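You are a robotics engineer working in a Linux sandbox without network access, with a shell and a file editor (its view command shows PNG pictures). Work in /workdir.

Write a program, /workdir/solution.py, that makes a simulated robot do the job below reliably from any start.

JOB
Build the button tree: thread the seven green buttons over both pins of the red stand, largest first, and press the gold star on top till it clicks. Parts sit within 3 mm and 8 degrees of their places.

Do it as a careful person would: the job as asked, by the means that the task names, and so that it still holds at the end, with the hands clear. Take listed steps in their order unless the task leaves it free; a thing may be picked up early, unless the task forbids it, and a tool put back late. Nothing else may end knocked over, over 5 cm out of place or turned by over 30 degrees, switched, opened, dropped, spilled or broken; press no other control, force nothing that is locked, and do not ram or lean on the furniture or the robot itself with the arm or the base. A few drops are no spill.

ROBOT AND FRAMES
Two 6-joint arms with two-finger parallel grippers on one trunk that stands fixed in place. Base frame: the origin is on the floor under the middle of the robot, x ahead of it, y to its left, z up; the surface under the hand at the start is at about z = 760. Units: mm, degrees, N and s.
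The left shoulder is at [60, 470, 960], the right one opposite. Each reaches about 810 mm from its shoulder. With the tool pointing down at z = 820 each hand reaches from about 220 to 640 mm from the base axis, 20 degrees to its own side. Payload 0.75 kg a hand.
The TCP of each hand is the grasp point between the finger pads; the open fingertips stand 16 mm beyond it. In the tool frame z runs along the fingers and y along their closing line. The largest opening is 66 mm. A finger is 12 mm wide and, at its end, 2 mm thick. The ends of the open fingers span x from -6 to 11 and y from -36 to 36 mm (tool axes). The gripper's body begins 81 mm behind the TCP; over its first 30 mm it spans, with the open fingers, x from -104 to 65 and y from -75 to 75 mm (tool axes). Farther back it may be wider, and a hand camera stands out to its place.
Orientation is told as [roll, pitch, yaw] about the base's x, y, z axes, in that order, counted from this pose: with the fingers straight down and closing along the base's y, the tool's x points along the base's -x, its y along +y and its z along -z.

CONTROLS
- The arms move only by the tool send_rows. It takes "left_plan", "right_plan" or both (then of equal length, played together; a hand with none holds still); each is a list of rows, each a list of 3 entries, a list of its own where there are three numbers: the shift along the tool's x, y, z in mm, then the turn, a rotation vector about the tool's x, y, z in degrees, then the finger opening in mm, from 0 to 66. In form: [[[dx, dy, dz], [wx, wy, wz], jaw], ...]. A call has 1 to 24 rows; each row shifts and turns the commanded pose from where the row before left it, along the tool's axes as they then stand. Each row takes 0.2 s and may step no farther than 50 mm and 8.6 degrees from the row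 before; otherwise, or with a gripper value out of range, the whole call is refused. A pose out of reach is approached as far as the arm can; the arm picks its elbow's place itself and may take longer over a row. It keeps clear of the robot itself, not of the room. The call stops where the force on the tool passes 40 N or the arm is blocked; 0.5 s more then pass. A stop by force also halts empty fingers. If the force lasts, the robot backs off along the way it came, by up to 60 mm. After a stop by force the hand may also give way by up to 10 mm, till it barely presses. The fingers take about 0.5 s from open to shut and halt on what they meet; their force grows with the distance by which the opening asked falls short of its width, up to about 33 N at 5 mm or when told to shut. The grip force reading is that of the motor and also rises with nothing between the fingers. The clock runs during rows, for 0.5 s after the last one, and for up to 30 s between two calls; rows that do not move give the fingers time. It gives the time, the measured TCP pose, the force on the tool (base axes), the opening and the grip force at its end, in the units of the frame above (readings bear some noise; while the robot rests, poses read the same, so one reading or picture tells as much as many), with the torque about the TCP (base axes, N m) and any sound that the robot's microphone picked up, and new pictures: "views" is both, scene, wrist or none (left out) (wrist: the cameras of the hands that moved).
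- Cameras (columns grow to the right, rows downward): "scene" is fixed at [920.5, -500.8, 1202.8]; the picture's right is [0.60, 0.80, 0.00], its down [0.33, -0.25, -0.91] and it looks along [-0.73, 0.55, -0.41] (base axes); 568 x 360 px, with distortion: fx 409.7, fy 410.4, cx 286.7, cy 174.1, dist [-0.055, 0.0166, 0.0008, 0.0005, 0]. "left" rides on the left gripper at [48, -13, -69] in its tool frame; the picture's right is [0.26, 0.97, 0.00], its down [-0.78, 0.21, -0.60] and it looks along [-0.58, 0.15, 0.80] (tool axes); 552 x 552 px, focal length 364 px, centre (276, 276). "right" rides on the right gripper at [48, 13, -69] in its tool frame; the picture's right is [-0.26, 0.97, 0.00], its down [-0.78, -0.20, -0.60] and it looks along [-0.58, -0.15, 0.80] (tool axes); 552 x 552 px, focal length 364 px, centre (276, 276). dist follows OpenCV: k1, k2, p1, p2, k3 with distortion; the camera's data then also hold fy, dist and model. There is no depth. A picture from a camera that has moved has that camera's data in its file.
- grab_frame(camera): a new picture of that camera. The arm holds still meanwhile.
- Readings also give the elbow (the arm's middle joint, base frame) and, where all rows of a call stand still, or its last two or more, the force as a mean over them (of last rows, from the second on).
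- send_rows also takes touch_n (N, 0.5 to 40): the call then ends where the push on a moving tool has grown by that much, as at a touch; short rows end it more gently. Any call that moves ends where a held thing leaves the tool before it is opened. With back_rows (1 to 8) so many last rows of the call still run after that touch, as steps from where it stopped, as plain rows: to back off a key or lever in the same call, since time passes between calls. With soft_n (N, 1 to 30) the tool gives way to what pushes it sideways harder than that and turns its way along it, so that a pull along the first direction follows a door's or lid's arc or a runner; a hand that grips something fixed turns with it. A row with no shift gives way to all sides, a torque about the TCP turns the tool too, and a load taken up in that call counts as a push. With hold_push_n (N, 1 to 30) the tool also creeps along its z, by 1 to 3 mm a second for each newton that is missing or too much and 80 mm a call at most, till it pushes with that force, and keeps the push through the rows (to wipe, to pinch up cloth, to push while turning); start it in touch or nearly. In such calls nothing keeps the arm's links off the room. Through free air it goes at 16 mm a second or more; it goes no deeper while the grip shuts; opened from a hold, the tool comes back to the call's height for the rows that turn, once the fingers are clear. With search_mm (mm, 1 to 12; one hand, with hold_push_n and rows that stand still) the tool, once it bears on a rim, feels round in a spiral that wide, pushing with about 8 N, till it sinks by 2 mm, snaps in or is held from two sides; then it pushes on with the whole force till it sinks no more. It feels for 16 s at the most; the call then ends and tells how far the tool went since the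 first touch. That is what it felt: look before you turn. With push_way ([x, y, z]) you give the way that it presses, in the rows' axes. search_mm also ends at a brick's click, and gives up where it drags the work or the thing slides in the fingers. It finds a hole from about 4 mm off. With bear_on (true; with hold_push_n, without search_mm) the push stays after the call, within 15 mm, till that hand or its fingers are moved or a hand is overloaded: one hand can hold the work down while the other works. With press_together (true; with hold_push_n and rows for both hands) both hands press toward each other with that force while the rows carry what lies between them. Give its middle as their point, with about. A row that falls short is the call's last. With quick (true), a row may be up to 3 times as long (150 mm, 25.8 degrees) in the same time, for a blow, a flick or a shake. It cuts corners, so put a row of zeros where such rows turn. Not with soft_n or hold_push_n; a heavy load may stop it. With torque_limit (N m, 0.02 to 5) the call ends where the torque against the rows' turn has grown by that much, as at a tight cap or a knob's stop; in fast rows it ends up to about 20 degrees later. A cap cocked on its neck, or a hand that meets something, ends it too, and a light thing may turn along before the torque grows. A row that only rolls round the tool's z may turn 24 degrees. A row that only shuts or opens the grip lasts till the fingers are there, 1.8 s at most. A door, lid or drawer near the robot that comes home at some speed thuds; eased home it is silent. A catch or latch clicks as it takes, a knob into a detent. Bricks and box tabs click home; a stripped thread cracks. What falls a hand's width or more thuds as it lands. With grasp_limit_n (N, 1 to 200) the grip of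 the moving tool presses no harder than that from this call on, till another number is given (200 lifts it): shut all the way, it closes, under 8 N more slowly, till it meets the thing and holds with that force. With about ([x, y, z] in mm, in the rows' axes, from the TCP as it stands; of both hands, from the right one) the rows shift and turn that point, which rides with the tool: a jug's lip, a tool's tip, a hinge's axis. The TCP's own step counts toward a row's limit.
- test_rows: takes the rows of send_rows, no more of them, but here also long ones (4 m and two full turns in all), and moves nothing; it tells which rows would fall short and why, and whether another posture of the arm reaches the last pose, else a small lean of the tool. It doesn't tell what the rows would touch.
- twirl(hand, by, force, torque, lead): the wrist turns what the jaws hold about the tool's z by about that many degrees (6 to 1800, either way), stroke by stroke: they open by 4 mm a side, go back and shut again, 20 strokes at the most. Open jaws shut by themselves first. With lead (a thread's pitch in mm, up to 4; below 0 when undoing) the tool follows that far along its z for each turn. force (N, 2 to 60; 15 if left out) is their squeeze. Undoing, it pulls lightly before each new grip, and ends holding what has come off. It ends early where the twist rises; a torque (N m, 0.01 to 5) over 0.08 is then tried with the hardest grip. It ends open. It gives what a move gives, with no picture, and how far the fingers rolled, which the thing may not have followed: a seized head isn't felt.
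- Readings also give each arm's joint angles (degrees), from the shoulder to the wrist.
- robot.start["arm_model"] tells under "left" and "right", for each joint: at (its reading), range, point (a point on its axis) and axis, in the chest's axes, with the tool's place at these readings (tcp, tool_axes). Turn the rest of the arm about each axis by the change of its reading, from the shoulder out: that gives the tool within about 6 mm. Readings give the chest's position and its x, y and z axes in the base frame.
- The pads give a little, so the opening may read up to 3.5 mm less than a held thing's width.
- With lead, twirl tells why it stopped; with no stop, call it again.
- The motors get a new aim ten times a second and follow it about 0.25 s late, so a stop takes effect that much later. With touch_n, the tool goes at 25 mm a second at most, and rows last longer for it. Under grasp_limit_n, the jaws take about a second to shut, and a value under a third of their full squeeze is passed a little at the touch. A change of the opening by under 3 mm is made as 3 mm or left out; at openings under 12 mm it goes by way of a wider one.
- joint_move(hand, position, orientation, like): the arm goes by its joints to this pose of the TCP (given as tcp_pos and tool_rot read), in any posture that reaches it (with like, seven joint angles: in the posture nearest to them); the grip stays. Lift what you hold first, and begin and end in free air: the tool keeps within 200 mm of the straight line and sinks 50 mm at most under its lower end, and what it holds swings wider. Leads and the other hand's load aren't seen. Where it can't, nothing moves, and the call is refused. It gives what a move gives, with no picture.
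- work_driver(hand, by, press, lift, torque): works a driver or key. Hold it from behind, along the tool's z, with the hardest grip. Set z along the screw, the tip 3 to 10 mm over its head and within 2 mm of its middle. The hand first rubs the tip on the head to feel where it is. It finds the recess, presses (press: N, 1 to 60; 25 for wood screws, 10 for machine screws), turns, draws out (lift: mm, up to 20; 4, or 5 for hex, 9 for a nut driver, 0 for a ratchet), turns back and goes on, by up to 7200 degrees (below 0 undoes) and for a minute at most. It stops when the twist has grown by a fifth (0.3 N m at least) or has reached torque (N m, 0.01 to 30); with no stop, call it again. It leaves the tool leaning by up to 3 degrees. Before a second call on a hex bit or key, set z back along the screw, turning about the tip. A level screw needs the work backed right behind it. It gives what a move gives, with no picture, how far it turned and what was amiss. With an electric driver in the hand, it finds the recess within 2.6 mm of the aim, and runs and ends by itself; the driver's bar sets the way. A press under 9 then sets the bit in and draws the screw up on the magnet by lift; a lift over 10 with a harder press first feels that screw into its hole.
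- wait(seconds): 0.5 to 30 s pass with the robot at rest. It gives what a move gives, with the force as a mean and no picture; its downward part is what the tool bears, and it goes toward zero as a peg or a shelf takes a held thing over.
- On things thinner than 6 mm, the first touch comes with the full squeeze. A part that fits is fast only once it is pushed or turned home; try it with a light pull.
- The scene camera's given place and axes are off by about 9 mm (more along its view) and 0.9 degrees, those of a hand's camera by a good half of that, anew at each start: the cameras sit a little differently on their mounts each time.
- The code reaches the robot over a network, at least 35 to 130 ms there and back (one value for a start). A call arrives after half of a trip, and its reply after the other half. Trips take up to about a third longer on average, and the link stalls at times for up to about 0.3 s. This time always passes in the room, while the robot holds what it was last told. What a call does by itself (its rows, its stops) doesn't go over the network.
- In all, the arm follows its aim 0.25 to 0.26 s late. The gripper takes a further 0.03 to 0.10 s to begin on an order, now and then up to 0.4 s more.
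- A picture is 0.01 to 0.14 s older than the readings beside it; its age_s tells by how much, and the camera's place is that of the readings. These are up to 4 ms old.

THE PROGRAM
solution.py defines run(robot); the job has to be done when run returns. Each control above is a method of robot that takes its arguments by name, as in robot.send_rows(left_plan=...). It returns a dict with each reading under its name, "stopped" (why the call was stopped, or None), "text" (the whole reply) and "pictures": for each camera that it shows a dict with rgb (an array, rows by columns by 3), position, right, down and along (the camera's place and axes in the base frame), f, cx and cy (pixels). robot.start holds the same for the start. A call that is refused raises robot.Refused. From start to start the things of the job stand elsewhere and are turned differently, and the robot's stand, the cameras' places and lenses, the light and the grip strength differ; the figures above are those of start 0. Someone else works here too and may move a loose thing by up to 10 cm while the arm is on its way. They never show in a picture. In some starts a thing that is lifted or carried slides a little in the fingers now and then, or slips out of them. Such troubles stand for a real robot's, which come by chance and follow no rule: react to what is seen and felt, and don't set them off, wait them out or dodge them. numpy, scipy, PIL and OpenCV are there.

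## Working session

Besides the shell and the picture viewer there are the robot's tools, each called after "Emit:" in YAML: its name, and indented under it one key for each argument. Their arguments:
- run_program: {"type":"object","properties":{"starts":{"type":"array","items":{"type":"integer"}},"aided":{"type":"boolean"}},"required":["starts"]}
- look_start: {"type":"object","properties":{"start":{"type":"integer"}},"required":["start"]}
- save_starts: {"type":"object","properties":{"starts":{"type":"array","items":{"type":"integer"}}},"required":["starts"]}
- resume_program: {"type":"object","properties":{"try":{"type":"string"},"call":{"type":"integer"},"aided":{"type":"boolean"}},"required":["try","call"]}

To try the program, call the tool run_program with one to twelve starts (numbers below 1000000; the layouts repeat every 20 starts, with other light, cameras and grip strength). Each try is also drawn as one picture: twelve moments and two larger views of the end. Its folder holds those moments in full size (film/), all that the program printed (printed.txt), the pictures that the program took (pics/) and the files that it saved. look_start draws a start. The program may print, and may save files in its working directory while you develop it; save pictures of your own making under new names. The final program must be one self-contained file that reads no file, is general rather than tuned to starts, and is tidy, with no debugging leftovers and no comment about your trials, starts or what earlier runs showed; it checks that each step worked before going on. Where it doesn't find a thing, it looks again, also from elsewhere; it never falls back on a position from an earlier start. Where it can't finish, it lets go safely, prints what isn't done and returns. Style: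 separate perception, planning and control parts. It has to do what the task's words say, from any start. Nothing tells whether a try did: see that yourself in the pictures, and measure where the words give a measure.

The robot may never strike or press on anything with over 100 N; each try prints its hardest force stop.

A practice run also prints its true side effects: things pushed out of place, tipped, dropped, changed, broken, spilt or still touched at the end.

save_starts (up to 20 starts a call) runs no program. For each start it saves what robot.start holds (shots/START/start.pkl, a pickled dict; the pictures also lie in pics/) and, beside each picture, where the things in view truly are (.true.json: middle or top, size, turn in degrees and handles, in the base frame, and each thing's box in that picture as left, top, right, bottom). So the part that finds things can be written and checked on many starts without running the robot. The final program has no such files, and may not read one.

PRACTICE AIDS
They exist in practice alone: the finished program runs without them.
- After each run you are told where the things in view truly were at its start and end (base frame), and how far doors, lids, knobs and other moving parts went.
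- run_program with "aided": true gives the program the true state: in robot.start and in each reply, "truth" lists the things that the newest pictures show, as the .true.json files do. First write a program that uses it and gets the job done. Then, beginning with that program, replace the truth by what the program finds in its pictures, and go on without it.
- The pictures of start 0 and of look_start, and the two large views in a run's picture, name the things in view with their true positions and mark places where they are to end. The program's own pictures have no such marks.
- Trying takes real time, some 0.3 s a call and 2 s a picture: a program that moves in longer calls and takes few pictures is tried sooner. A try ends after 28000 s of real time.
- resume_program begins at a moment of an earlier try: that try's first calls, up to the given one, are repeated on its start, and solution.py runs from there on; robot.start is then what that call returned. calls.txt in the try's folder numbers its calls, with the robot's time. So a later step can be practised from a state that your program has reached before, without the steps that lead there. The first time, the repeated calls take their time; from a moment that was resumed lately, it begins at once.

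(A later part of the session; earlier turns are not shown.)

```bash
cd /workdir; cat src/35_parts.py
```

```text
Sighting = namedtuple('Sighting', 'part pose quality')
COLOURS = {'button': greenness, 'star': goldness}
HOLE_GRID = 0.25    # the pitch at which a button's face is sampled


def patches(view, kind, hidden):
    """Yields the places on the work surface where a kind of part's colour shows, each with its pixels."""
    coloured = np.uint8((COLOURS[kind](view.rgb) > 0.6) & (hidden == 0))
    coloured = cv2.morphologyEx(coloured, cv2.MORPH_CLOSE, np.ones((5, 5), np.uint8))
    contours = cv2.findContours(coloured, cv2.RETR_EXTERNAL, cv2.CHAIN_APPROX_SIMPLE)[0]
    cv2.drawContours(coloured, [contour for contour in contours if cv2.contourArea(contour) < 60000], -1, 1, -1)
    depth = cv2.distanceTransform(coloured, cv2.DIST_L2, 5)
    labels = cv2.connectedComponents(cv2.morphologyEx(coloured, cv2.MORPH_OPEN, np.ones((3, 3), np.uint8)))[1]
    rows, columns = np.indices(depth.shape)
    for _ in range(30):
        _, radius, _, peak = cv2.minMaxLoc(depth)
        if radius < 5:
            return
        place = view.on_level(np.array(peak, float), BOARD_Z + 5)
        scale = 1.0 if place is None else view.focal / transform(inverse(view.camera), place)[2]
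        extent = 1.5 * radius + (8 if kind == 'button' else 22) * scale
        patch = (labels == labels[peak[::-1]]) & (np.hypot(columns - peak[0], rows - peak[1]) < extent)
        depth[patch] = depth[peak[::-1]] = 0
        if place is not None and 6 < radius / scale < 38:
            place = view.on_level(np.array([columns[patch].mean(), rows[patch].mean()]), BOARD_Z + 5)
            if place is not None:
                yield place, patch


def guesses(view, part, place, patch, hidden):
    """Resting poses of a part at a patch, with how well each covers it, the best first."""
    found = []
    for axes in part.rests:
        pose = frame(place - axes @ part.middle, axes)
        shape = (view.mask([(pose, part.solids)]) > 0) & (hidden == 0)
        found.append((np.count_nonzero(shape & patch) / max(np.count_nonzero(shape | patch), 1), pose))
    return sorted(found, key=lambda guess: -guess[0])


def silhouette(part):
    """A button's glossy side mirrors what it lies on, so only the edge of its face is trusted."""
    if part is STAR:
        return Feature(part.solids, or_shade(goldness), bloom=0.5)
    return Feature(part.solids, or_shade(greenness), lambda points: points[:, 2] > 2, bloom=0.7)


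def whole_outline(part):
    return Feature(part.solids, or_shade(COLOURS[part.kind]), bloom=0.7)


def holes(part):
    """A hole shows dark, or in the colour of what lies behind it."""
    def hollowness(rgb):
        return np.stack([dimness(rgb), -0.6 * COLOURS[part.kind](rgb)], -1)

    radius, z = (HUB_HOLE_RADIUS, HUB_HOLE_DEPTH) if part is STAR else (HOLE_RADIUS, BUTTON_THICKNESS / 2 - HOLE_DEPTH)
    return [Feature([ring(radius, z, y)], hollowness, bloom=0.7) for y in (-PIN_OFFSET, PIN_OFFSET)]


def shows_holes(view, part, pose):
    return unit(transform(inverse(pose), view.camera[:3, 3]))[2] * (-1 if part is STAR else 1) > 0.2


def hole_likeness(view, face):
    """How much each point of a grid on a button's face looks like the middle of a hole."""
    radii = HOLE_GRID * np.hypot(*np.mgrid[-16:17, -16:17])
    hole, surround = radii < HOLE_RADIUS, np.abs(radii - HOLE_RADIUS - 1.2) < 0.5
    colours = view.colours(view.project(np.eye(4), face))
    usual = np.float32(cv2.medianBlur(np.uint8(colours), 33))
    unusual = np.linalg.norm(colours - usual, axis=-1) / (np.linalg.norm(usual, axis=-1) + 1)
    return cv2.filter2D(np.minimum(unusual, 0.6), -1, hole / hole.sum() - surround / surround.sum())


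def onto_holes(views, pose):
    """A button's pose centred on its holes and turned so that they lie along y, or None if it shows none."""
    grid = np.dstack([*(HOLE_GRID * np.mgrid[-60:61, -60:61]), np.full((121, 121), BUTTON_THICKNESS / 2 - HOLE_DEPTH)])
    likeness = sum(hole_likeness(view, transform(pose, grid)) for view in views) / len(views)
    angles = np.arange(-90, 90, 2.0)
    spokes = PIN_OFFSET / HOLE_GRID * np.c_[-np.sin(np.radians(angles)), np.cos(np.radians(angles))]
    middles = np.array(list(itertools.product(np.arange(-10, 10.1), repeat=2)))
    first, second = (cv2.remap(likeness, *np.float32(60 + middles[:, None] + way * spokes).T[::-1], cv2.INTER_LINEAR)
                     for way in (-1, 1))
    score = (np.minimum(first, second) + first + second) / 3
    angle, middle = np.unravel_index(np.argmax(score), score.shape)
    return spun(pose @ frame([*HOLE_GRID * middles[middle], 0]), angles[angle]) if score.max() > 0.1 else None


def match(views, part, pose, features, spread, reaches, masks):
    """Fits a part in the views; its quality is the share of its outline that was found."""
    pose, found = fit_body(views, pose, features, spread, reaches, masks)
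    matched = sum(edges.support(pose, 1.2) * edges.expected for edges in found)
    least = 0.4 * max(len(outline(view, pose, part.solids)[0]) for view in views)
    return Sighting(part, pose, matched / max(sum(edges.expected for edges in found), least, 1))


def pinpoint(views, part, pose, spread, masks, reaches=(5, 3, 2.5)):
    """The part fitted from a close guess, by its holes too where they show."""
    if not all(shows_holes(view, part, pose) for view in views):
        return match(views, part, pose, [whole_outline(part)], spread, reaches, masks)
    pose = pose if part is STAR else onto_holes(views, pose)
    if pose is None:
        return Sighting(part, None, 0.0)
    return match(views, part, pose, [silhouette(part), *holes(part)], spread, reaches, masks)


def refine(views, part, pose, spread, masks, reaches=(12, 6, 3)):
    """The part fitted from a rough guess."""
    pose = match(views, part, pose, [Feature(part.solids, COLOURS[part.kind])], spread, reaches, masks).pose
    return pinpoint(views, part, pose, spread, masks)


def glimpses(view, kind, tree):
    """Yields what looks like a part from afar, with its size as a share of that part's."""
    hidden, eye = view.hidden([tree]), view.camera[:3, 3]
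    for place, patch in patches(view, kind, hidden):
        if np.all((place[:2] > SEARCH_AREA[0]) & (place[:2] < SEARCH_AREA[1])):
            cover, pose, part = max(((*guesses(view, part, place, patch, hidden)[0], part) for part in PARTS
                                     if part.kind == kind), key=lambda guess: guess[0])
            if cover > 0.55:
                seen = match([view], part, pose, [Feature(part.solids, COLOURS[kind])], [30, 30, 30, 8, 8, 12],
                             (6, 4, 2.5), [hidden])
                ray = transform(seen.pose, part.middle) - eye
                size = (BOARD_Z + 5 - eye[2]) / ray[2]
                whole = np.mean(~covered(hidden, outline(view, seen.pose, part.solids)[1]))
                yield seen._replace(pose=shifted(seen.pose, (size - 1) * ray), quality=seen.quality * whole), size


def survey_parts(views, parts, tree):
    """Rough poses of those of the parts that show in views from afar."""
    things = []
    for seen, size in sorted((glimpse for view in views for kind in COLOURS for glimpse in glimpses(view, kind, tree)),
                             key=lambda glimpse: -glimpse[0].quality):
        if seen.quality > 0.4 and all(np.linalg.norm((seen.pose - other.pose)[:2, 3]) > 22 for other, _ in things):
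            things.append((seen, size * seen.part.width))
    gains = np.array([[max(0.0, seen.quality - (np.log(width / part.width) / 0.2) ** 2) * (seen.part.kind == part.kind)
                       for seen, width in things] for part in parts]).reshape(len(parts), -1)
    return {parts[row]: things[column][0].pose for row, column in zip(*linear_sum_assignment(gains, maximize=True))
            if gains[row, column] > 0}


def locate(views, part, near, tree):
    """The pose of a loose part near a place, from close views of it, or None."""
    masks, best = [view.hidden([tree]) for view in views], Sighting(part, None, 0.55 if part is STAR else 0.7)
    for view, hidden in zip(views, masks):
        for place, patch in patches(view, part.kind, hidden):
            for cover, pose in guesses(view, part, place, patch, hidden)[:3]:
                if cover > 0.5 and np.linalg.norm((place - near)[:2]) < 130 and best.quality < 0.9:
                    seen = refine(views, part, pose, [10, 10, 6, 15, 15, 15], masks, (18, 10, 5, 3))
                    if seen.quality > best.quality and abs(transform(seen.pose, part.middle)[2] - BOARD_Z - 5) < 14:
                        best = seen
    return best.pose


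def unmoved(view, part, hold):
    """Whether a held part's holes still show just where its hold puts them."""
    view = view.riding()
    found = [find_edges(view, hold, hole, 3, view.hidden()) for hole in holes(part)]
    return shows_holes(view, part, hold) and np.mean([edges.drift(hold) for edges in found]) < 1.6


def in_hand(view, part, hold):
    """The pose in the tool's frame of the part between the fingers, or None.

    One picture tells depth poorly, so the expected hold is kept to unless the part has slid.
    """
    view = view.riding()
    masks, spin = [view.hidden()], 4.0 if part is STAR else 1.0
    seen = pinpoint([view], part, hold, [0.5, 0.5, 0.5, spin, 1, 2], masks, (8, 5, 3, 2.5))
    if seen.quality > 0.7 and np.linalg.norm((seen.pose - hold)[:3, 3]) < 1.8 and abs(seen.pose[:3, 2] @ hold[:3, 2]) > 0.996:
        return seen.pose
    best = max(seen, Sighting(part, None, 0.6), key=lambda seen: seen.quality)
    for (x, z), turn in itertools.product(((0, 0), (6, 0), (-6, 0), (0, 6)), (0, -20, 20)):
        start = nudged(hold, np.array([x, 0, z, 0, turn, 0]))
        seen = refine([view], part, start, [4, 0.3, 4, 4, 15, 4], masks, (16, 8, 4))
        if seen.quality > best.quality - 0.03 and abs(seen.pose[1, 3] - hold[1, 3]) < 1.5:
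            best = seen
            if best.quality > 0.8:
                break
    return best.pose


def sight_pins(view, stand, stacked, load):
    """The stand's pose trimmed, at the same height, to its pins as they show past the load, or None."""
    bottom, masks = TRUNK_HEIGHT + BUTTON_THICKNESS * stacked, [view.hidden([load])]
    bare = Feature(pin_solids(bottom), goldness, lambda points: points[:, 2] > bottom + 2, bloom=1.0)
    for reaches, play in (((8, 4, 3), 0.45), ((20, 10, 5, 3), 1.5)):
        pose, (edges,) = fit_body([view], stand, [bare], [play, play, 0.01, 0.01, 0.01, 0.8], reaches, masks)
        if edges.expected > 10 and edges.support(pose) > 0.5:
            return pose
    return None


def seated(view, part, seat):
    """How far a part is seen from its seat on the tree, as a shift and a turn, or None if it isn't there."""
    seen = match([view], part, seat, [silhouette(part)], [1, 1, 8, 2, 2, 2], (14, 7, 3), [view.hidden()])
    return difference(seen.pose, seat) if seen.quality > 0.55 else None
```

```bash
cd /workdir; cat src/40_planning.py src/50_control.py
```

```text
# ------------------------------------------------------------------ planning

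# A hold is the part's pose in the tool's frame; only final holds serve for threading.
Holds = namedtuple('Holds', 'poses widths costs final')
Plan = namedtuple('Plan', 'side hold width spot')    # spot: where to lay the part down, or None for the pins

HOVER = 35.0    # the height from which the hand comes straight down


def hand_boxes(gap):
    """Boxes round the hand, as low and high corners in the tool's frame with y taken positive."""
    half = gap / 2
    return np.array([[[-4, half, 6], [10, half + 5.5, 16]], [[-7, half, -10], [13, half + 12, 6]],
                     [[-11, half, -35], [19, half + 22, -10]], [[-20, half, -81], [30, half + 38, -35]],
                     [[25, 0, -95], [72, 36, -58]], [[-104, 0, -111], [65, 75, -81]], [[-70, 0, -230], [70, 60, -111]]])


def lifted(poses, height):
    poses = np.array(poses)
    poses[..., 2, 3] += height
    return poses


def opening_for(width):
    return np.minimum(FULL_GAP, width + 14)


def button_holds(width):
    """Holds by the rim, with the fingertips' lowest corner just above the underside."""
    holds = []
    for lean, heading in itertools.product(np.arange(-20, 71, 5), np.arange(0, 360, 7.5)):
        anchor = np.mean(FINGER_TIP_X) + 4.2 * np.clip(lean / 25, -1, 1)
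        height = 1.8 - BUTTON_THICKNESS / 2 + max((x - anchor) * np.sin(np.radians(lean)) for x in FINGER_TIP_X)
        pose = frame([anchor, 0, FINGER_TIP_Z]) @ inverse(frame(height * UP, tool_axes(heading, lean)))
        holds.append((pose, width, 0.15 * abs(lean - 22), lean <= 40))
    return Holds(*map(np.array, zip(*holds)))


def star_holds():
    """Holds by the hub with the camera on its side are final; those by the points only move the star about."""
    def hold(place, axes, depth):
        return frame([np.mean(FINGER_TIP_X), 0, FINGER_TIP_Z - depth]) @ inverse(frame(place, axes))

    holds = []
    for face, lean, roll, depth in itertools.product((0, 180), range(50, 121, 10), range(-30, 31, 10), (7, 4)):
        cost = 0.15 * abs(lean - 80) + 0.1 * abs(roll) + (7 - depth)
        holds += [(hold(7.5 * UP, tool_axes(face + roll, lean), depth), HUB_DIAMETER, cost, lean <= 90),
                  (hold(7.5 * UP, tool_axes(face + roll, -lean), depth), HUB_DIAMETER, cost + 2, False)]
    point = STAR_OUTER * rotation([-72, 0, 0]) @ UP + STAR_MIDDLE * UP
    top = STAR_MIDDLE + STAR_OUTER
    for face, turn, lean in itertools.product((0, 180), range(0, 360, 90), range(-30, 41, 10)):
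        axes = rotation(face * UP) @ rotation([0, 90, 0]) @ tool_axes(turn, lean)
        height, width = (top / 2, top) if turn % 180 else (point[2], 2 * point[1])
        holds.append((hold(height * UP, axes, 3), width, 8 + 0.1 * abs(lean), False))
    return Holds(*map(np.array, zip(*holds)))


def laid_down(part, spots, holds):
    """The tool's poses for laying a part on spots; a steeply held button is tipped, to keep the hand up."""
    if part is STAR:
        return spots @ np.linalg.inv(holds)
    tips = np.maximum(0, np.degrees(np.arccos(-holds[..., 2, 2])) - 42)
    poses = spots @ np.linalg.inv(holds)
    across, places = poses[..., :3, 1], np.broadcast_to(spots[..., :3, 3], poses.shape[:-2] + (3,))
    turns = Rotation.from_rotvec((across * tips[..., None]).reshape(-1, 3), degrees=True).as_matrix()
    poses[..., :3, 3] -= places
    poses[..., :3, :] = turns.reshape(poses.shape[:-2] + (3, 3)) @ poses[..., :3, :]
    poses[..., :3, 3] += places
    return lifted(poses, part.reach * np.sin(np.radians(tips)))


class Planner:
    """Chooses viewpoints, holds and routes, given where the stand and the loose parts are."""

    PLENTY = 20.0    # a margin beyond this is no better

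    def __init__(self, rig):
        self.rig, self.loose, self.stacked = rig, {}, []
        self.holds = {part: star_holds() if part is STAR else button_holds(part.width) for part in PARTS}
        self.main = None

    def seat(self, part):
        """The part's place on the tree."""
        height = TRUNK_HEIGHT + BUTTON_THICKNESS * PARTS.index(part) - part.underside
        return shifted(self.rig.stand, height * UP)

    def _balls(self, without):
        """What stands in the way, as middles and radii of balls; the next seat counts as taken."""
        stand = np.vstack([np.c_[ring(POT_RADIUS - 12, DISC_HEIGHT - 10, count=10), np.full(10, 13)],
                           np.c_[ring(POT_RADIUS + 2, 6, count=12), np.full(12, 12)],
                           [[0, 0, z, 9] for z in np.arange(LONG_PIN - 7, DISC_HEIGHT, -8)]])
        bodies = [(self.rig.stand, stand)]
        bodies += [(self.seat(part), part.balls) for part in PARTS[:len(self.stacked) + 1] if part is not without]
        bodies += [(pose, part.balls) for part, pose in self.loose.items() if part is not without]
        return np.vstack([np.c_[transform(pose, balls[:, :3]), balls[:, 3]] for pose, balls in bodies])

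    def on_board(self, points, margin):
        local = transform(inverse(self.rig.stand), points)[..., :2]
        low, high = np.transpose(BOARD_AREA)
        return np.all((local > low + margin) & (local < high - margin), -1)

    def _height(self, poses, points):
        """How far the lowest of some points of the tool is above board, table or the robot's deck."""
        places = np.einsum('nij,mj->nmi', poses[:, :3, :3], points) + poses[:, None, :3, 3]
        ground = np.where(self.on_board(places, -1.0), BOARD_Z, TABLE_Z)
        return np.min(places[..., 2] - np.where(places[..., 0] < DECK_X, DECK_Z, ground), 1)

    def clearances(self, side, poses, gap, without=None, load=None, with_tips=True):
        """From each obstacle, for many poses: of the hand, its load (points in the tool's frame) and the forearm."""
        boxes, balls = hand_boxes(gap), self._balls(without)
        corners = np.array([corner for box in boxes[0 if with_tips else 3:]
                            for corner in itertools.product(box[:, 0], [*box[:, 1], *-box[:, 1]], box[:, 2])])
        if load is not None:
            corners, folded = np.vstack([corners, load]), np.c_[load[:, 0], np.abs(load[:, 1]), load[:, 2]]
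            boxes = np.vstack([boxes, [[folded.min(0) * [1, 0, 1], folded.max(0)]]])
        local = np.einsum('nji,nmj->nmi', poses[:, :3, :3], balls[:, :3] - poses[:, None, :3, 3])
        local[..., 1] = np.abs(local[..., 1])
        hand = np.min([np.linalg.norm(np.maximum(0, np.maximum(low - local, local - high)), axis=-1)
                       for low, high in boxes], axis=0) - balls[:, 3]
        chain = self.rig.chains[side]
        arm = np.linspace(chain.wrist(poses), np.broadcast_to(chain.shoulder, (len(poses), 3)), 20)
        forearm = np.linalg.norm(arm - transform(self.rig.stand, LONG_PIN * UP), axis=-1).min(0) - 40
        return np.c_[hand, forearm, self._height(poses, corners) - 4]

    def room(self, side, poses, gap, without=None, with_tips=True):
        return self.clearances(side, poses, gap, without, with_tips=with_tips).min(1)

    def _merit(self, side, part, poses, widths):
        """The least margin in coming down on each pose from above; only those over 0 will do."""
        shape, chain = poses.shape[:-2], self.rig.chains[side]
        poses, widths = poses.reshape(-1, 4, 4), np.broadcast_to(widths, shape).ravel()
        merits = np.minimum(np.minimum(chain.ease(poses), chain.ease(lifted(poses, HOVER))), self.PLENTY)
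        for width in np.unique(widths):
            gap = opening_for(width)
            tips = np.array(list(itertools.product(FINGER_TIP_X, np.array([-gap, -width, width, gap]) / 2, [FINGER_TIP_Z])))
            for margin in (lambda some: 8 * (self._height(some, tips) + 1.5),
                           lambda some: 1.5 * (self.room(side, some, gap, part, with_tips=False) - 3),
                           lambda some: 1.5 * (self.room(side, lifted(some, HOVER), gap, part, with_tips=False) - 3)):
                good = (merits > 0) & (widths == width)
                if good.any():
                    merits[good] = np.minimum(merits[good], margin(poses[good]))
        return merits.reshape(shape)

    def threading(self, part, holds):
        """For each hold: the margin in threading the part, the cost of the posture, and the part's turn."""
        chain, seat = self.rig.chains[self.main], self.seat(part)
        rise = self.rig.stand[2, 3] + LONG_PIN + 20 - seat[2, 3] - part.underside
        poses = np.array([spun(seat, turn) for turn in (0, 180)])[:, None] @ np.linalg.inv(holds)
        askew = heading_of(np.moveaxis(poses[..., :3, 1], -1, 0)) - 90 - heading_of(seat[:3, 3] - chain.shoulder)
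        askew = np.abs((askew + 180) % 360 - 180)
        merits = np.min([chain.ease(poses), chain.ease(lifted(poses, rise)), 75 - askew], axis=0).clip(max=self.PLENTY)
        best = np.argmax(merits - 0.06 * askew, axis=0), np.arange(len(holds))
        return merits[best], 0.06 * askew[best], 180 * best[0]

    def plan(self, part, shunned=()):
        """The best way to take a loose part: straight to the pins, or to a spot from which that can be done.

        Shunned are the closing lines, in the base's axes, of grips that have failed.
        """
        def worth(merits, costs):
            return np.where(merits > 0, merits + 10 - costs - 2 * np.maximum(0, 7 - merits), -np.inf)

        holds = self.holds[part]
        onward, awkward, _ = self.threading(part, holds.poses)
        onward = np.where(holds.final, onward, 0.0)
        final, costs = np.flatnonzero(onward > 0), holds.costs + awkward
        grips = self.loose[part] @ np.linalg.inv(holds.poses)
        picks = {side: self._merit(side, part, grips, holds.widths) for side in SIDES}
        doubts = 15 * np.sum(np.abs(grips[:, :3, 1] @ np.reshape(shunned, (-1, 3)).T) > 0.97, axis=1)
        direct = worth(np.minimum(picks[self.main], onward), costs + doubts) + 12
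        k = np.argmax(direct)
        best, plan = direct[k], Plan(self.main, holds.poses[k], holds.widths[k], None)
        for spots in self._spots(part):
            if best > 18:
                break
            poses = spots[:, None] @ np.linalg.inv(holds.poses[final])
            later = np.minimum(self._merit(self.main, part, poses, holds.widths[final]), onward[final])
            later = worth(later, costs[final]).max(1, initial=-np.inf)
            spots, later = spots[later > best], later[later > best]
            for side in SIDES if len(spots) else ():
                usable = np.argsort(-worth(picks[side], holds.costs + doubts))[:min(80, np.sum(picks[side] > 0))]
                now = self._merit(side, part, laid_down(part, spots[:, None], holds.poses[usable]), holds.widths[usable])
                now = worth(np.minimum(now, picks[side][usable]), (holds.costs + doubts)[usable])
                both = np.minimum(now, later[:, None]) + 0.05 * (np.maximum(now, later[:, None]) - 30)
                if both.max(initial=-np.inf) > best:
                    spot, k = np.unravel_index(np.argmax(both), both.shape)
                    best, plan = both[spot, k], Plan(side, holds.poses[usable[k]], holds.widths[usable[k]], spots[spot])
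        return plan if best > -np.inf else None

    def _spots(self, part):
        """Yields free, flat places on the board, the best first, each as the part's poses in all its turns."""
        grid = np.array(list(itertools.product(np.arange(-140, 60, 5), np.arange(-300, 301, 10), [0])))
        places, balls = transform(self.rig.stand, grid), self._balls(part)
        free = np.min(np.linalg.norm(places[:, None, :2] - balls[:, :2], axis=-1) - balls[:, 3], 1) - part.reach
        aside = np.abs(places[:, 1] - 60 * SIDES[self.main])
        rating = np.where(self.on_board(places, part.reach + 6) & (free > 10),
                          np.minimum(free, 45) - 0.15 * aside - 0.1 * places[:, 0], -np.inf)
        while rating.max() > -np.inf:
            place = places[np.argmax(rating)]
            yield np.array([spun(frame([*place[:2], BOARD_Z]), yaw) @ part.lying
                            for yaw in range(0, 360 if part is STAR else 180, 15)])
            rating[np.linalg.norm(places - place, axis=1) < 40] = -np.inf

    def resting_place(self, side, part, hold, width):
        """Where an arm can best let go of what it holds, as low over the board as the fingers allow, or None."""
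        spots = np.array(list(self._spots(part))).reshape(-1, 4, 4)
        for height in (1, 5, 10, 20):
            merits = self._merit(side, part, laid_down(part, lifted(spots, height), hold), width)
            if merits.max(initial=0) > 0:
                return lifted(spots[np.argmax(merits)], height)
        return None

    def over_pins(self, part, hold, height):
        """The tool's pose that has the part in line with the pins, its underside so high over their top."""
        turn = self.threading(part, hold[None])[2][0]
        return spun(lifted(self.rig.stand, LONG_PIN + height - part.underside), turn) @ inverse(hold)

    def pressing(self, point):
        """The most upright pose that puts a point of the tool between the seated star's shoulders."""
        seat = self.seat(STAR)
        poses = np.array([frame(transform(seat, (STAR_SHOULDERS + 2) * UP), tool_axes(heading_of(seat[:3, 0]), lean))
                          @ frame(-point) for lean in range(10, 51, 5)])
        ease = self.rig.chains[self.main].ease(lifted(poses, HOVER))
        return poses[np.argmax(np.minimum(ease, 10))]

    def vantage(self, side, target, distance, turn, lean):
        """A pose that shows the target ahead of the fingers, from as near as the arm gets, or None."""
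        chain, mount = self.rig.chains[side], self.rig.mounts[side]
        poses = []
        for step in range(16):
            axes = tool_axes(heading_of(target - chain.shoulder) + turn, lean + 1.5 * step)
            poses.append(frame(target - axes @ transform(mount, (distance + 6 * step) * np.array([0, -0.24, 0.97])), axes))
        poses = np.array(poses)
        good = (chain.ease(poses) > 8) & (self.room(side, poses, FULL_GAP) > 18)
        return poses[np.argmax(good)] if good.any() else None

    def _raised(self, side, pose, height):
        """The pose brought up to a height, and toward the shoulder if the arm's reach asks for it."""
        chain = self.rig.chains[side]
        pose = lifted(pose, max(0.0, height - pose[2, 3]))
        inward = unit((chain.shoulder - chain.wrist(pose)) * [1, 1, 0])
        return shifted(pose, inward * 1.3 * max(0.0, 10 - chain.slack(pose)))

    def route(self, side, start, goal, gap, without=None, load=None):
        """The lowest clear way between two poses, as legs of joint angles."""
        chain, best = self.rig.chains[side], None
        for height in (0, 840, 900, 970, 1010, 1060):
            stops = [start] + [self._raised(side, pose, height) for pose in (start, goal) if pose[2, 3] < height - 5]
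            stops += [goal]
            legs = []
            for first, second in zip(stops, stops[1:]):
                ends = chain.angles(np.array([first, second]))
                count = max(np.abs(ends[1] - ends[0]).max() / 7, np.linalg.norm((second - first)[:3, 3]) / 35)
                legs.append(np.linspace(*ends, int(count) + 2)[1:])
            poses = np.array([start] + [chain.pose(angles) for angles in np.vstack(legs)])
            room = self.clearances(side, poses, gap, without, load)
            away = [np.linalg.norm((poses - end)[:, :2, 3], axis=1, keepdims=True) for end in (start, goal)]
            shortfall = np.max(np.minimum(room[0] + 0.2 * away[0], room[-1] + 0.2 * away[1]).clip(max=22) - room)
            if best is None or shortfall < best[0] - 1:
                best = shortfall, legs
            if shortfall < 2:
                break
        if best[0] > 2: trace('ROUTE', best[0], start[:3, 3], goal[:3, 3], room[0].min(), room[-1].min())
        return best[1]


# ------------------------------------------------------------------- control

class Setback(Exception):
    """A step didn't work out; the job takes stock and tries again."""


class Arm:
    """Moves one arm in true poses, making up for the joints' sag and friction."""

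    FRICTION = np.array([0.33, 0.72, 0.33, 0.0, 0.0, 0.25])      # half the dead band of each joint
    COMPLIANCE = np.array([0.23, 0.23, 0.23, 1.0, 0.9, 2.0])    # degrees that a joint gives for 1 N m
    SHOULDER, WRIST = 1, [3, 4]

    def __init__(self, robot, rig, side):
        self.robot, self.rig, self.side, self.chain = robot, rig, side, rig.chains[side]
        self.clicks = 0
        self._read(robot.start)
        self.command = self.motors.copy()
        self.sag, self.way = np.zeros(6), np.zeros(6)
        self.jaw = self.gap

    def _read(self, reply):
        """Merges the joint and tool readings into finer motor angles than either gives."""
        self.reply = reply
        angles = np.array(reply[self.side + '_joint angles'], float)[self.chain.used]
        roll, pitch, yaw = reply[self.side + '_tool_rot']
        axes = rotation([0, 0, yaw]) @ rotation([0, pitch, 0]) @ rotation([roll, 0, 0]) @ TOOL_DOWN
        pose, slopes = self.chain.jacobian(angles)
        weights = np.repeat([1 / 0.1, 1 / 0.04], 3)
        error = difference(frame(reply[self.side + '_tcp_pos'], axes), pose)
        self.motors = angles + np.linalg.lstsq(np.vstack([slopes * weights[:, None], np.eye(6) / 0.035]),
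                                               np.r_[error * weights, np.zeros(6)], rcond=None)[0]
        self.gap = float(reply[self.side + '_finger_gap'])
        self.force = np.array(reply[self.side + '_force'], float)
        self.clicks += len(re.findall(r'^heard.*(click|snap)', reply['text'], re.MULTILINE))

    @property
    def angles(self):
        return self.motors + self.rig.offsets[self.side]

    @property
    def pose(self):
        return self.chain.pose(self.angles)

    def view(self):
        return View(self.rig, self.side, self.motors, self.gap, self.reply['pictures'][self.side])

    def _send(self, commands, rest=0, look=False):
        """Plays motor commands, one to a row, then rests."""
        rows, pose = [], self.chain.pose(self.command)
        for command in commands:
            goal = self.chain.pose(command)
            step = inverse(pose) @ goal
            count = int(max(np.linalg.norm(step[:3, 3]) / 48, np.linalg.norm(rotation_vector(step[:3, :3])) / 8.4)) + 1
            whole, start = difference(goal, pose), pose
            for k in range(count):
                goal = nudged(start, whole * (k + 1) / count)
                step, pose = inverse(pose) @ goal, goal
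                rows.append([step[:3, 3].tolist(), rotation_vector(step[:3, :3]).tolist(), self.jaw])
            self.command = command
        rows += [[[0, 0, 0], [0, 0, 0], self.jaw]] * rest
        while rows:
            batch, rows = rows[:24], rows[24:]
            self._play(batch, {'views': 'wrist'} if look and not rows else {})

    def _play(self, rows, options):
        try:
            self._read(self.robot.send_rows(**{self.side + '_plan': rows}, **options))
            trouble = self.reply['stopped'] or ('out of reach' if 'out of reach' in self.reply['text'] else None)
        except self.robot.Refused as refusal:
            trouble = refusal
        if trouble:
            self._stay()
            raise Setback(f'the {self.side} arm was stopped ({str(trouble).split(";")[0]})')

    def _stay(self):
        """Commands the arm to stay where it is, since a stop leaves the commanded pose in doubt."""
        self.command = self.motors + self.sag
        pose = self.chain.pose(self.command)
        orientation = Rotation.from_matrix(pose[:3, :3] @ TOOL_DOWN).as_euler('xyz', degrees=True)
        try:
            self._read(self.robot.joint_move(hand=self.side, position=pose[:3, 3].tolist(), orientation=orientation.tolist(),
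                                             like=self.reply[self.side + '_joint angles']))
        except self.robot.Refused:
            self.command = self.motors

    def follow(self, path, look=False, rest=1, learn=True):
        """Runs through true joint angles, leading each joint by its lag."""
        commands, last, before = [], self.motors, self.motors
        for angles in path:
            motors = angles - self.rig.offsets[self.side]
            moving = np.abs(motors - last) > 0.06
            self.way = np.where(moving, np.sign(motors - last), self.way)
            last = np.where(moving, motors, last)
            commands.append(motors + self.sag + self.way * self.FRICTION)
        self._send(commands, rest, look)
        if learn:
            lag = self.command - self.motors - self.way * self.FRICTION
            driven = np.abs(last - before) > 0.15
            self.sag = np.where(driven, self.sag + 0.7 * np.clip(lag - self.sag, -1.5, 1.5), self.sag)

    def travel(self, legs, **options):
        """Runs a route, coming nearly to rest at its corners."""
        self.follow([angles for leg in legs for angles in (*leg, leg[-1])], **options)

    def line(self, goal, step=25.0, **options):
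        """A straight move, for short ways that are known to be free."""
        start = self.pose
        whole = difference(goal, start)
        count = int(max(np.linalg.norm(whole[:3]) / step, np.linalg.norm(whole[3:]) / 6)) + 1
        if self.chain.slack(goal) < 1:
            raise Setback(f'a pose is out of the {self.side} arm\'s reach')
        self.follow(self.chain.angles(np.array([nudged(start, whole * (k + 1) / count) for k in range(count)])), **options)

    def settle(self, goal, within=1.5, tries=3):
        for _ in range(tries):
            if np.linalg.norm(difference(goal, self.pose)[:3]) < within:
                break
            self.line(goal)

    def look(self):
        self._send([], rest=1, look=True)
        return self.view()

    def grip(self, opening, rest=3, look=False):
        self.jaw = float(np.clip(opening, 0, FULL_GAP))
        self._send([], rest, look)

    def _levers(self, point):
        """Where a point of the tool is, and how far a degree of each joint moves it."""
        pose, points, axes = self.chain.solve_forward(self.angles)
        place = transform(pose, point)
        return place, np.radians(np.cross(axes, place - points))

    def trim(self, point, goal):
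        """Moves a point of the tool the last bit across by the wrist, which doesn't stick as the big joints do."""
        place, levers = self._levers(point)
        levers, error, command = levers[self.WRIST, :2], (goal - place)[:2], self.command.copy()
        if np.linalg.norm(error) > 0.5:
            command[self.WRIST] += np.linalg.solve(levers @ levers.T + 2 * np.eye(2), levers @ error)
            self._send([command], rest=1)

    def dip(self, point, height):
        """Lowers a point of the tool by the shoulder alone: the other joints stay stuck and don't wander."""
        joint, (place, levers) = self.SHOULDER, self._levers(point)
        change = (height - place[2]) / levers[joint, 2]
        self.way[joint] = np.sign(change)
        command = self.command.copy()
        command[joint] = self.motors[joint] + change + self.sag[joint] + self.way[joint] * self.FRICTION[joint]
        self._send(np.linspace(self.command, command, int(abs(change) / 0.4) + 2)[1:], rest=1)

    def press(self, forces):
        """Bears straight down with one force after another till it clicks, then eases off."""
        base, clicks = self.command, self.clicks
        torques = -np.degrees(self.chain.jacobian(self.angles)[1][2]) / 1000
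        for force in forces:
            self._send(np.linspace(self.command, base + self.COMPLIANCE * torques * force, 3)[1:], rest=1)
            trace('  press', force, self.pose[:3, 3], self.force, self.clicks)
            if self.clicks > clicks:
                break
        self._send(np.linspace(self.command, base, 4)[1:], rest=1)
```

```bash
cd /workdir; cat src/60_job.py; cat dev/build.sh dev/x3.py dev/tr.sh
```

```text
# ------------------------------------------------------------------- the job

Held = namedtuple('Held', 'arm part hold width')


class Job:
    """Takes the parts to the tree one by one, checking each step and starting over after a setback."""

    SURVEY = ((260, 350), (410, 350), (400, 120), (260, 110))    # x, and y toward the arm's own side
    VARIATIONS = ((0, 0, 0), (30, -70, 25), (-30, 90, -20))      # shifts and turn of a repeated survey
    CLOSE_VIEWS = (((150, -25, 5), (140, 20, 12), (160, 60, 5), (160, -65, 5), (180, 0, 25), (190, 100, 0)),
                   ((220, 50, 5), (220, -50, 5), (240, 10, 20), (240, -100, 0)))    # distance, turn and lean
    ASIDE = ((0, 0), (0, 0), (1.6, 0), (-1.6, 0), (0, 1.3), (0, -1.3), (3, 0), (-3, 0),
             (1.6, 1.5), (-1.6, -1.5), (1.6, -1.5), (-1.6, 1.5))    # of each dip, along and across the camera's view
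    CAUGHT = {'button': 6.0, 'star': 4.4}    # a part this far below the long pin's top has both pins in it
    ATTEMPTS, PRESSES = 12, 4

    def __init__(self, robot):
        self.rig = Rig(robot.start)
        self.planner = Planner(self.rig)
        self.arms = {side: Arm(robot, self.rig, side) for side in SIDES}
        self.held = None
        self.failed_grips = []

    @property
    def main(self):
        return self.arms[self.planner.main]

    @property
    def tree(self):
        return self.rig.stand, tree_solids(len(self.planner.stacked))

    # Getting about

    def go(self, arm, goal, part=None, look=False):
        """Takes an arm to a pose by a clear route; gives the view from there if asked to."""
        if self.rig.stand is None:
            arm.line(goal, step=45, look=look)
        else:
            loaded = self.held and self.held.arm is arm
            load = transform(self.held.hold, np.vstack(self.held.part.solids)[::5]) if loaded else None
            arm.travel(self.planner.route(arm.side, arm.pose, goal, max(arm.gap, arm.jaw), part, load), look=look)
        return arm.view() if look else None

    def park(self, arm):
        home = frame([290, 430 * SIDES[arm.side], 1010], TOOL_DOWN)
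        if np.linalg.norm(difference(home, arm.pose)) > 40:
            self.go(arm, home)

    def park_both(self):
        for arm in self.arms.values():
            arm.jaw = FULL_GAP
            self.park(arm)

    def use(self, side):
        """Gives an arm, with the other one out of its way."""
        for arm in self.arms.values():
            if arm.side != side:
                self.park(arm)
        return self.arms[side]

    # Looking

    def survey(self, ahead, aside, turn):
        views = []
        for side, way in SIDES.items():
            arm = self.use(side)
            arm.jaw = FULL_GAP
            for x, y in self.SURVEY:
                goal = frame([x + ahead, way * (y + aside), 1020], tool_axes(-way * (14 + turn), 0))
                if arm.chain.ease(goal) > 0:
                    views.append(self.go(arm, goal, look=True))
        return views

    def look_at(self, arm, target, viewpoints, count=None):
        """Views of a target from those of the viewpoints that the arm gets to, or from the first so many."""
        arm.jaw = FULL_GAP
        goals = [self.planner.vantage(arm.side, target, *viewpoint) for viewpoint in viewpoints]
        return [self.go(arm, goal, look=True) for goal in [goal for goal in goals if goal is not None][:count]]

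    def calibrate(self):
        """Finds the stand and the parts, looking again from other places if the first views don't tell."""
        for variation in self.VARIATIONS:
            self.rig.forget()
            views = self.survey(*variation)
            self.rig.fit_fingers(views)
            if self.rig.fit_disc(views) and self.study_stand(views):
                return
            self.park_both()
        raise Setback('the stand and its pins were not found')

    def study_stand(self, views):
        """Learns both arms' errors from close views of the stand; tells whether the pins bear them out."""
        rig = self.rig
        self.planner.loose = survey_parts(views, PARTS, self.tree)
        self.planner.main = 'left' if rig.stand[1, 3] > 0 else 'right'
        close = []
        for side in sorted(SIDES, key=lambda side: side == self.planner.main):
            close += self.look_at(self.use(side), transform(rig.stand, 96 * UP),
                                  ((260, 0, 15), (230, -35, 25), (230, 35, 25)))
        rig.fit_disc(views + close)
        close += self.look_at(self.main, transform(rig.stand, 96 * UP), ((170, 25, 25), (170, -25, 25), (160, 0, 30)))
        for lean, back, up in ((65, 45, 15), (85, 35, 0)):
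            goal = frame(rig.stand[:3, 3] + [-back, 0, LONG_PIN + up], tool_axes(0, lean))
            close.append(self.go(self.main, goal, look=True))
        rig.fit_disc(views + close)
        support = rig.fit_pins(views + close, close)
        trace('calibrated', support, rig.stand[:3, 3], heading_of(rig.stand[:3, 0]))
        self.planner.loose = survey_parts(views, PARTS, self.tree)
        return support > 0.6

    def search(self, part):
        """Looks over the whole work surface, from new places each time, till the part shows."""
        for variation in self.VARIATIONS:
            loose = [other for other in PARTS if other not in self.planner.stacked]
            found = survey_parts(self.survey(*variation), loose, self.tree)
            self.planner.loose.update(found)
            trace('search', part.width, [p.width for p in found])
            if part in found:
                return
        raise Setback(f'{part.name} was not found')

    def inspect(self, part):
        """Measures a loose part from close by, with the arm that is to take it; gives the plan for it."""
        if part not in self.planner.loose:
            self.search(part)
        looked = []
        while True:
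            plan, middle = self.planner.plan(part, self.failed_grips), transform(self.planner.loose[part], part.middle)
            side = plan.side if plan else 'left' if middle[1] > 0 else 'right'
            if side in looked:
                if plan is None:
                    raise Setback(f'{part.name} lies where neither hand can take it')
                return plan
            for viewpoints in self.CLOSE_VIEWS:
                pose = locate(self.look_at(self.use(side), middle, viewpoints, count=2), part, middle, self.tree)
                if pose is not None:
                    break
            else:
                del self.planner.loose[part]
                raise Setback(f'{part.name} is no longer where it was seen')
            self.planner.loose[part] = pose
            looked.append(side)

    def on_tree(self, part, view=None):
        """Whether the part sits on its seat, by the view at hand or by new ones."""
        seat = self.planner.seat(part)
        for viewpoint in ([None] if view else []) + [(150, 0, 20), (150, -30, 30), (150, 30, 30)]:
            for picture in self.look_at(self.use(self.planner.main), seat[:3, 3], [viewpoint]) if viewpoint else [view]:
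                off = seated(picture, part, seat)
                trace('  seated', off)
                if off is not None and np.linalg.norm(off[:2]) < 4 and abs(off[2] - 1) < 5:
                    return True
        return False

    # Handling

    def pick(self, part, plan):
        arm, pose = self.use(plan.side), self.planner.loose[part]
        arm.jaw = float(opening_for(plan.width))
        view = self.go(arm, lifted(pose @ inverse(plan.hold), HOVER), part, look=True)
        seen = refine([view], part, pose, [1.5, 1.5, 1.5, 0.5, 0.5, 0.5], [view.hidden([self.tree])], (8, 4, 3))
        trace('pick', part.width, plan.side, 'relay' if plan.spot is not None else 'direct', seen.quality, seen.pose is None or difference(seen.pose, pose))
        if seen.quality < 0.6 or np.linalg.norm(difference(seen.pose, pose) / [1, 1, 1, 3, 3, 3]) > 5:
            raise Setback(f'{part.name} has moved')
        goal = shifted(pose, difference(seen.pose, pose)[:3]) @ inverse(plan.hold)
        arm.settle(lifted(goal, 15), within=2.0)
        arm.settle(goal, within=1.5)
        trace('  reach', difference(arm.pose, goal))
        arm.grip(0)
        trace('  grip', arm.gap)
        if not -4.2 < arm.gap - plan.width < 2.2:
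            self.failed_grips.append(goal[:3, 1])
            arm.grip(opening_for(plan.width))
            arm.line(lifted(goal, HOVER))
            raise Setback(f'the fingers missed {part.name}')
        hold = inverse(arm.pose) @ seen.pose
        hold[1, 3] = plan.hold[1, 3]    # the fingers centre what they close on
        self.held = Held(arm, part, hold, plan.width)
        del self.planner.loose[part]
        arm.line(lifted(arm.pose, HOVER), step=12, look=True)
        self.measure_hold()

    def measure_hold(self):
        """Measures the held part in the newest picture."""
        arm, part, hold, width = self.held
        if arm.gap < width - 6:
            raise Setback(f'{part.name} slipped out of the fingers')
        hold = in_hand(arm.view(), part, hold)
        if hold is None:
            raise Setback(f'{part.name} sits askew in the fingers')
        trace('  hold', difference(hold, self.held.hold))
        self.held = self.held._replace(hold=hold)

    def check_hold(self):
        """Gives the hold, measured anew if the newest picture shows that the part has slid."""
        if not unmoved(self.held.arm.view(), self.held.part, self.held.hold):
            self.measure_hold()
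        return self.held.hold

    def set_down(self, spot, checked=True):
        arm, part, hold, _ = self.held
        self.go(arm, lifted(laid_down(part, spot, hold), HOVER), part, look=checked)
        goal = laid_down(part, spot, self.check_hold() if checked else hold)
        arm.settle(lifted(goal, 12), within=3.0)
        arm.line(goal, step=6)
        arm.settle(goal, within=2.0, tries=1)
        self.release()
        self.planner.loose[part] = spot
        arm.line(lifted(goal, HOVER))

    def release(self):
        held, self.held = self.held, None
        held.arm.grip(opening_for(held.width))

    def is_on_pins(self):
        """Whether the held part is in line with the pins and well below their top."""
        arm, part, hold, _ = self.held
        place = transform(inverse(self.rig.stand) @ arm.pose @ hold, part.underside * UP)
        return np.linalg.norm(place[:2]) < 7 and LONG_PIN - place[2] > self.CAUGHT[part.kind]

    def catch_pins(self):
        """Lines the held part up over the pins and dips it, a little aside after each miss, till they enter."""
        arm, part, hold, _ = self.held
        self.go(arm, self.planner.over_pins(part, hold, 25), part, look=True)
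        for aside in self.ASIDE:
            hold, view = self.check_hold(), arm.view()
            if self.planner.threading(part, hold[None])[0][0] < -5:
                raise Setback(f'{part.name} has turned too far in the fingers')
            stand = sight_pins(view, self.rig.stand, PARTS.index(part), (arm.pose @ hold, part.solids))
            trace('  pins', None if stand is None else difference(stand, self.rig.stand))
            self.rig.stand = self.rig.stand if stand is None else stand
            along = rotation(heading_of((self.rig.stand - view.camera)[:3, 3]) * UP)
            goal = shifted(self.planner.over_pins(part, hold, 6), along[:, :2] @ aside)
            underside = transform(hold, part.underside * UP)
            arm.line(lifted(goal, 7))
            arm.settle(goal, within=1.2 if part is STAR else 2.0, tries=4)
            trace('  settled', difference(arm.pose @ hold, goal @ hold)[:3])
            arm.trim(underside, transform(goal, underside))
            before = difference(arm.pose @ hold, goal @ hold)
            arm.dip(underside, self.rig.stand[2, 3] + LONG_PIN - 12)
            trace('  dip', self.ASIDE.index(aside), before[:3], difference(arm.pose @ hold, self.planner.over_pins(part, hold, 0) @ hold), arm.force)
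            if self.is_on_pins():
                return
            arm.line(lifted(goal, 19), look=True)
        raise Setback(f'{part.name} did not go onto the pins')

    def thread(self):
        """Threads the held part, lets go of it on its seat and draws back."""
        self.catch_pins()
        arm, part, hold, _ = self.held
        if part is not STAR:
            seat, underside = self.planner.seat(part), transform(hold, part.underside * UP)
            level = seat[2, 3] + part.underside + 1
            arm.line(self.planner.over_pins(part, hold, level - self.rig.stand[2, 3] - LONG_PIN), step=8, learn=False)
            if abs(transform(arm.pose, underside)[2] - level) < 8:
                arm.dip(underside, level)
            trace('  down', difference(arm.pose @ hold, seat)[:3], arm.force)
        self.release()
        arm.line(arm.pose @ frame(-55 * UP), look=True)

    def recover(self):
        """Empties the hand safely: on the pins the part is let go, elsewhere it is laid on the board."""
        if self.held:
            arm, part, hold, width = self.held
            arm.grip(0)
            if arm.gap < width - 6 or self.is_on_pins():
                self.release()
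                arm.line(arm.pose @ frame(-40 * UP))
                return
            arm.line(lifted(arm.pose, 15))
            spot = self.planner.resting_place(arm.side, part, hold, width)
            if spot is None:
                raise Setback(f'there is no place to lay {part.name} down')
            self.set_down(spot, checked=False)

    def place(self, part):
        """Gets a part onto the tree, by way of the board where one hold doesn't serve for it all."""
        self.failed_grips = []
        for attempt in range(self.ATTEMPTS):
            try:
                self.recover()
                if attempt % 4 == 3:
                    self.planner.loose.pop(part, None)    # takes stock of all that lies about
                if attempt and part not in self.planner.loose and self.on_tree(part):
                    break
                plan = self.inspect(part)
                self.pick(part, plan)
                if plan.spot is not None:
                    self.set_down(plan.spot)
                    continue
                self.thread()
                if self.on_tree(part, self.main.view()):
                    break
            except Setback as setback:
                print(f'Trying again: {setback}.')
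                trace('SETBACK', setback)
        else:
            raise Setback(f'{part.name} could not be threaded')
        self.planner.stacked.append(part)

    def press_star(self):
        """Presses on the star's shoulders, a fingertip on each, till it clicks."""
        arm, corner = self.main, np.array([FINGER_TIP_X[1], 0, FINGER_TIP_Z])
        goal = self.planner.pressing(corner)
        arm.jaw = 22.0
        self.go(arm, lifted(goal, 25))
        arm.settle(lifted(goal, 6), within=1.2)
        try:
            arm.line(lifted(goal, -1), step=3, learn=False)
            arm.press(range(6, 35, 4))
        finally:
            arm.line(lifted(goal, HOVER), learn=False)

    def top_off(self):
        """Puts the star on and presses it till it has clicked and is seen in its place."""
        for _ in range(self.PRESSES):
            if STAR not in self.planner.stacked:
                self.main.clicks = 0
                self.place(STAR)
            try:
                self.press_star()
            except Setback as setback:
                print(f'Checking the star: {setback}.')
            if not self.on_tree(STAR):
                self.planner.stacked.remove(STAR)
            elif self.main.clicks:
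                return
        raise Setback('the star did not click home')

    def build(self):
        self.calibrate()
        for part in BUTTONS:
            self.place(part)
        self.top_off()

    def withdraw(self):
        """Lays down whatever is held and takes both hands clear."""
        for _ in range(3):
            try:
                self.recover()
                self.park_both()
                return
            except Setback as setback:
                print(f'While withdrawing: {setback}.')


def run(robot):
    job = Job(robot)
    try:
        job.build()
        print('Done: the seven buttons are threaded and the star has clicked home.')
    except Setback as setback:
        missing = [part.name for part in PARTS if part not in job.planner.stacked]
        print(f'Not done: {setback}. Not on the tree: {", ".join(missing) or "nothing"}.')
    finally:
        job.withdraw()
#!/bin/bash
# build.sh [devfile]: concatenates the sources; with a dev file, appends it (its run() overrides)
cd /workdir; cat src/*.py > core.py
if [ -n "$1" ]; then cat core.py "$1" > solution.py; else cp core.py solution.py; fi
python3 -m py_compile solution.py


import sys; sys.path.insert(0,'/workdir/dev'); import rec as _rec, ck as _ck
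np.set_printoptions(precision=1,suppress=True,linewidth=200)
_R=[None]
def trace(*a):
    with open('trace.txt','a') as f: print(_R[0].n if _R[0] else '',*[round(float(x),2) if isinstance(x,float) else x for x in a],file=f)
_run=run
_place=Job.place
def _p(job,part):
    _ck.save(job,PARTS,'ck_%d.pkl'%_R[0].n,_R[0].start); return _place(job,part)
Job.place=_p
def run(robot):
    _R[0]=_rec.Recorder(robot); _run(_R[0])
#!/bin/bash
# tr.sh NNN : the notable lines of a batch's traces
for d in /workdir/runs/$1_start*; do echo "== ${d##*/}"; grep -E "calibrated|dip [2-9]|SETBACK|ROUTE|pins None|seated None|search" $d/trace.txt | cut -c1-150; grep press $d/trace.txt | tail -1; done
```

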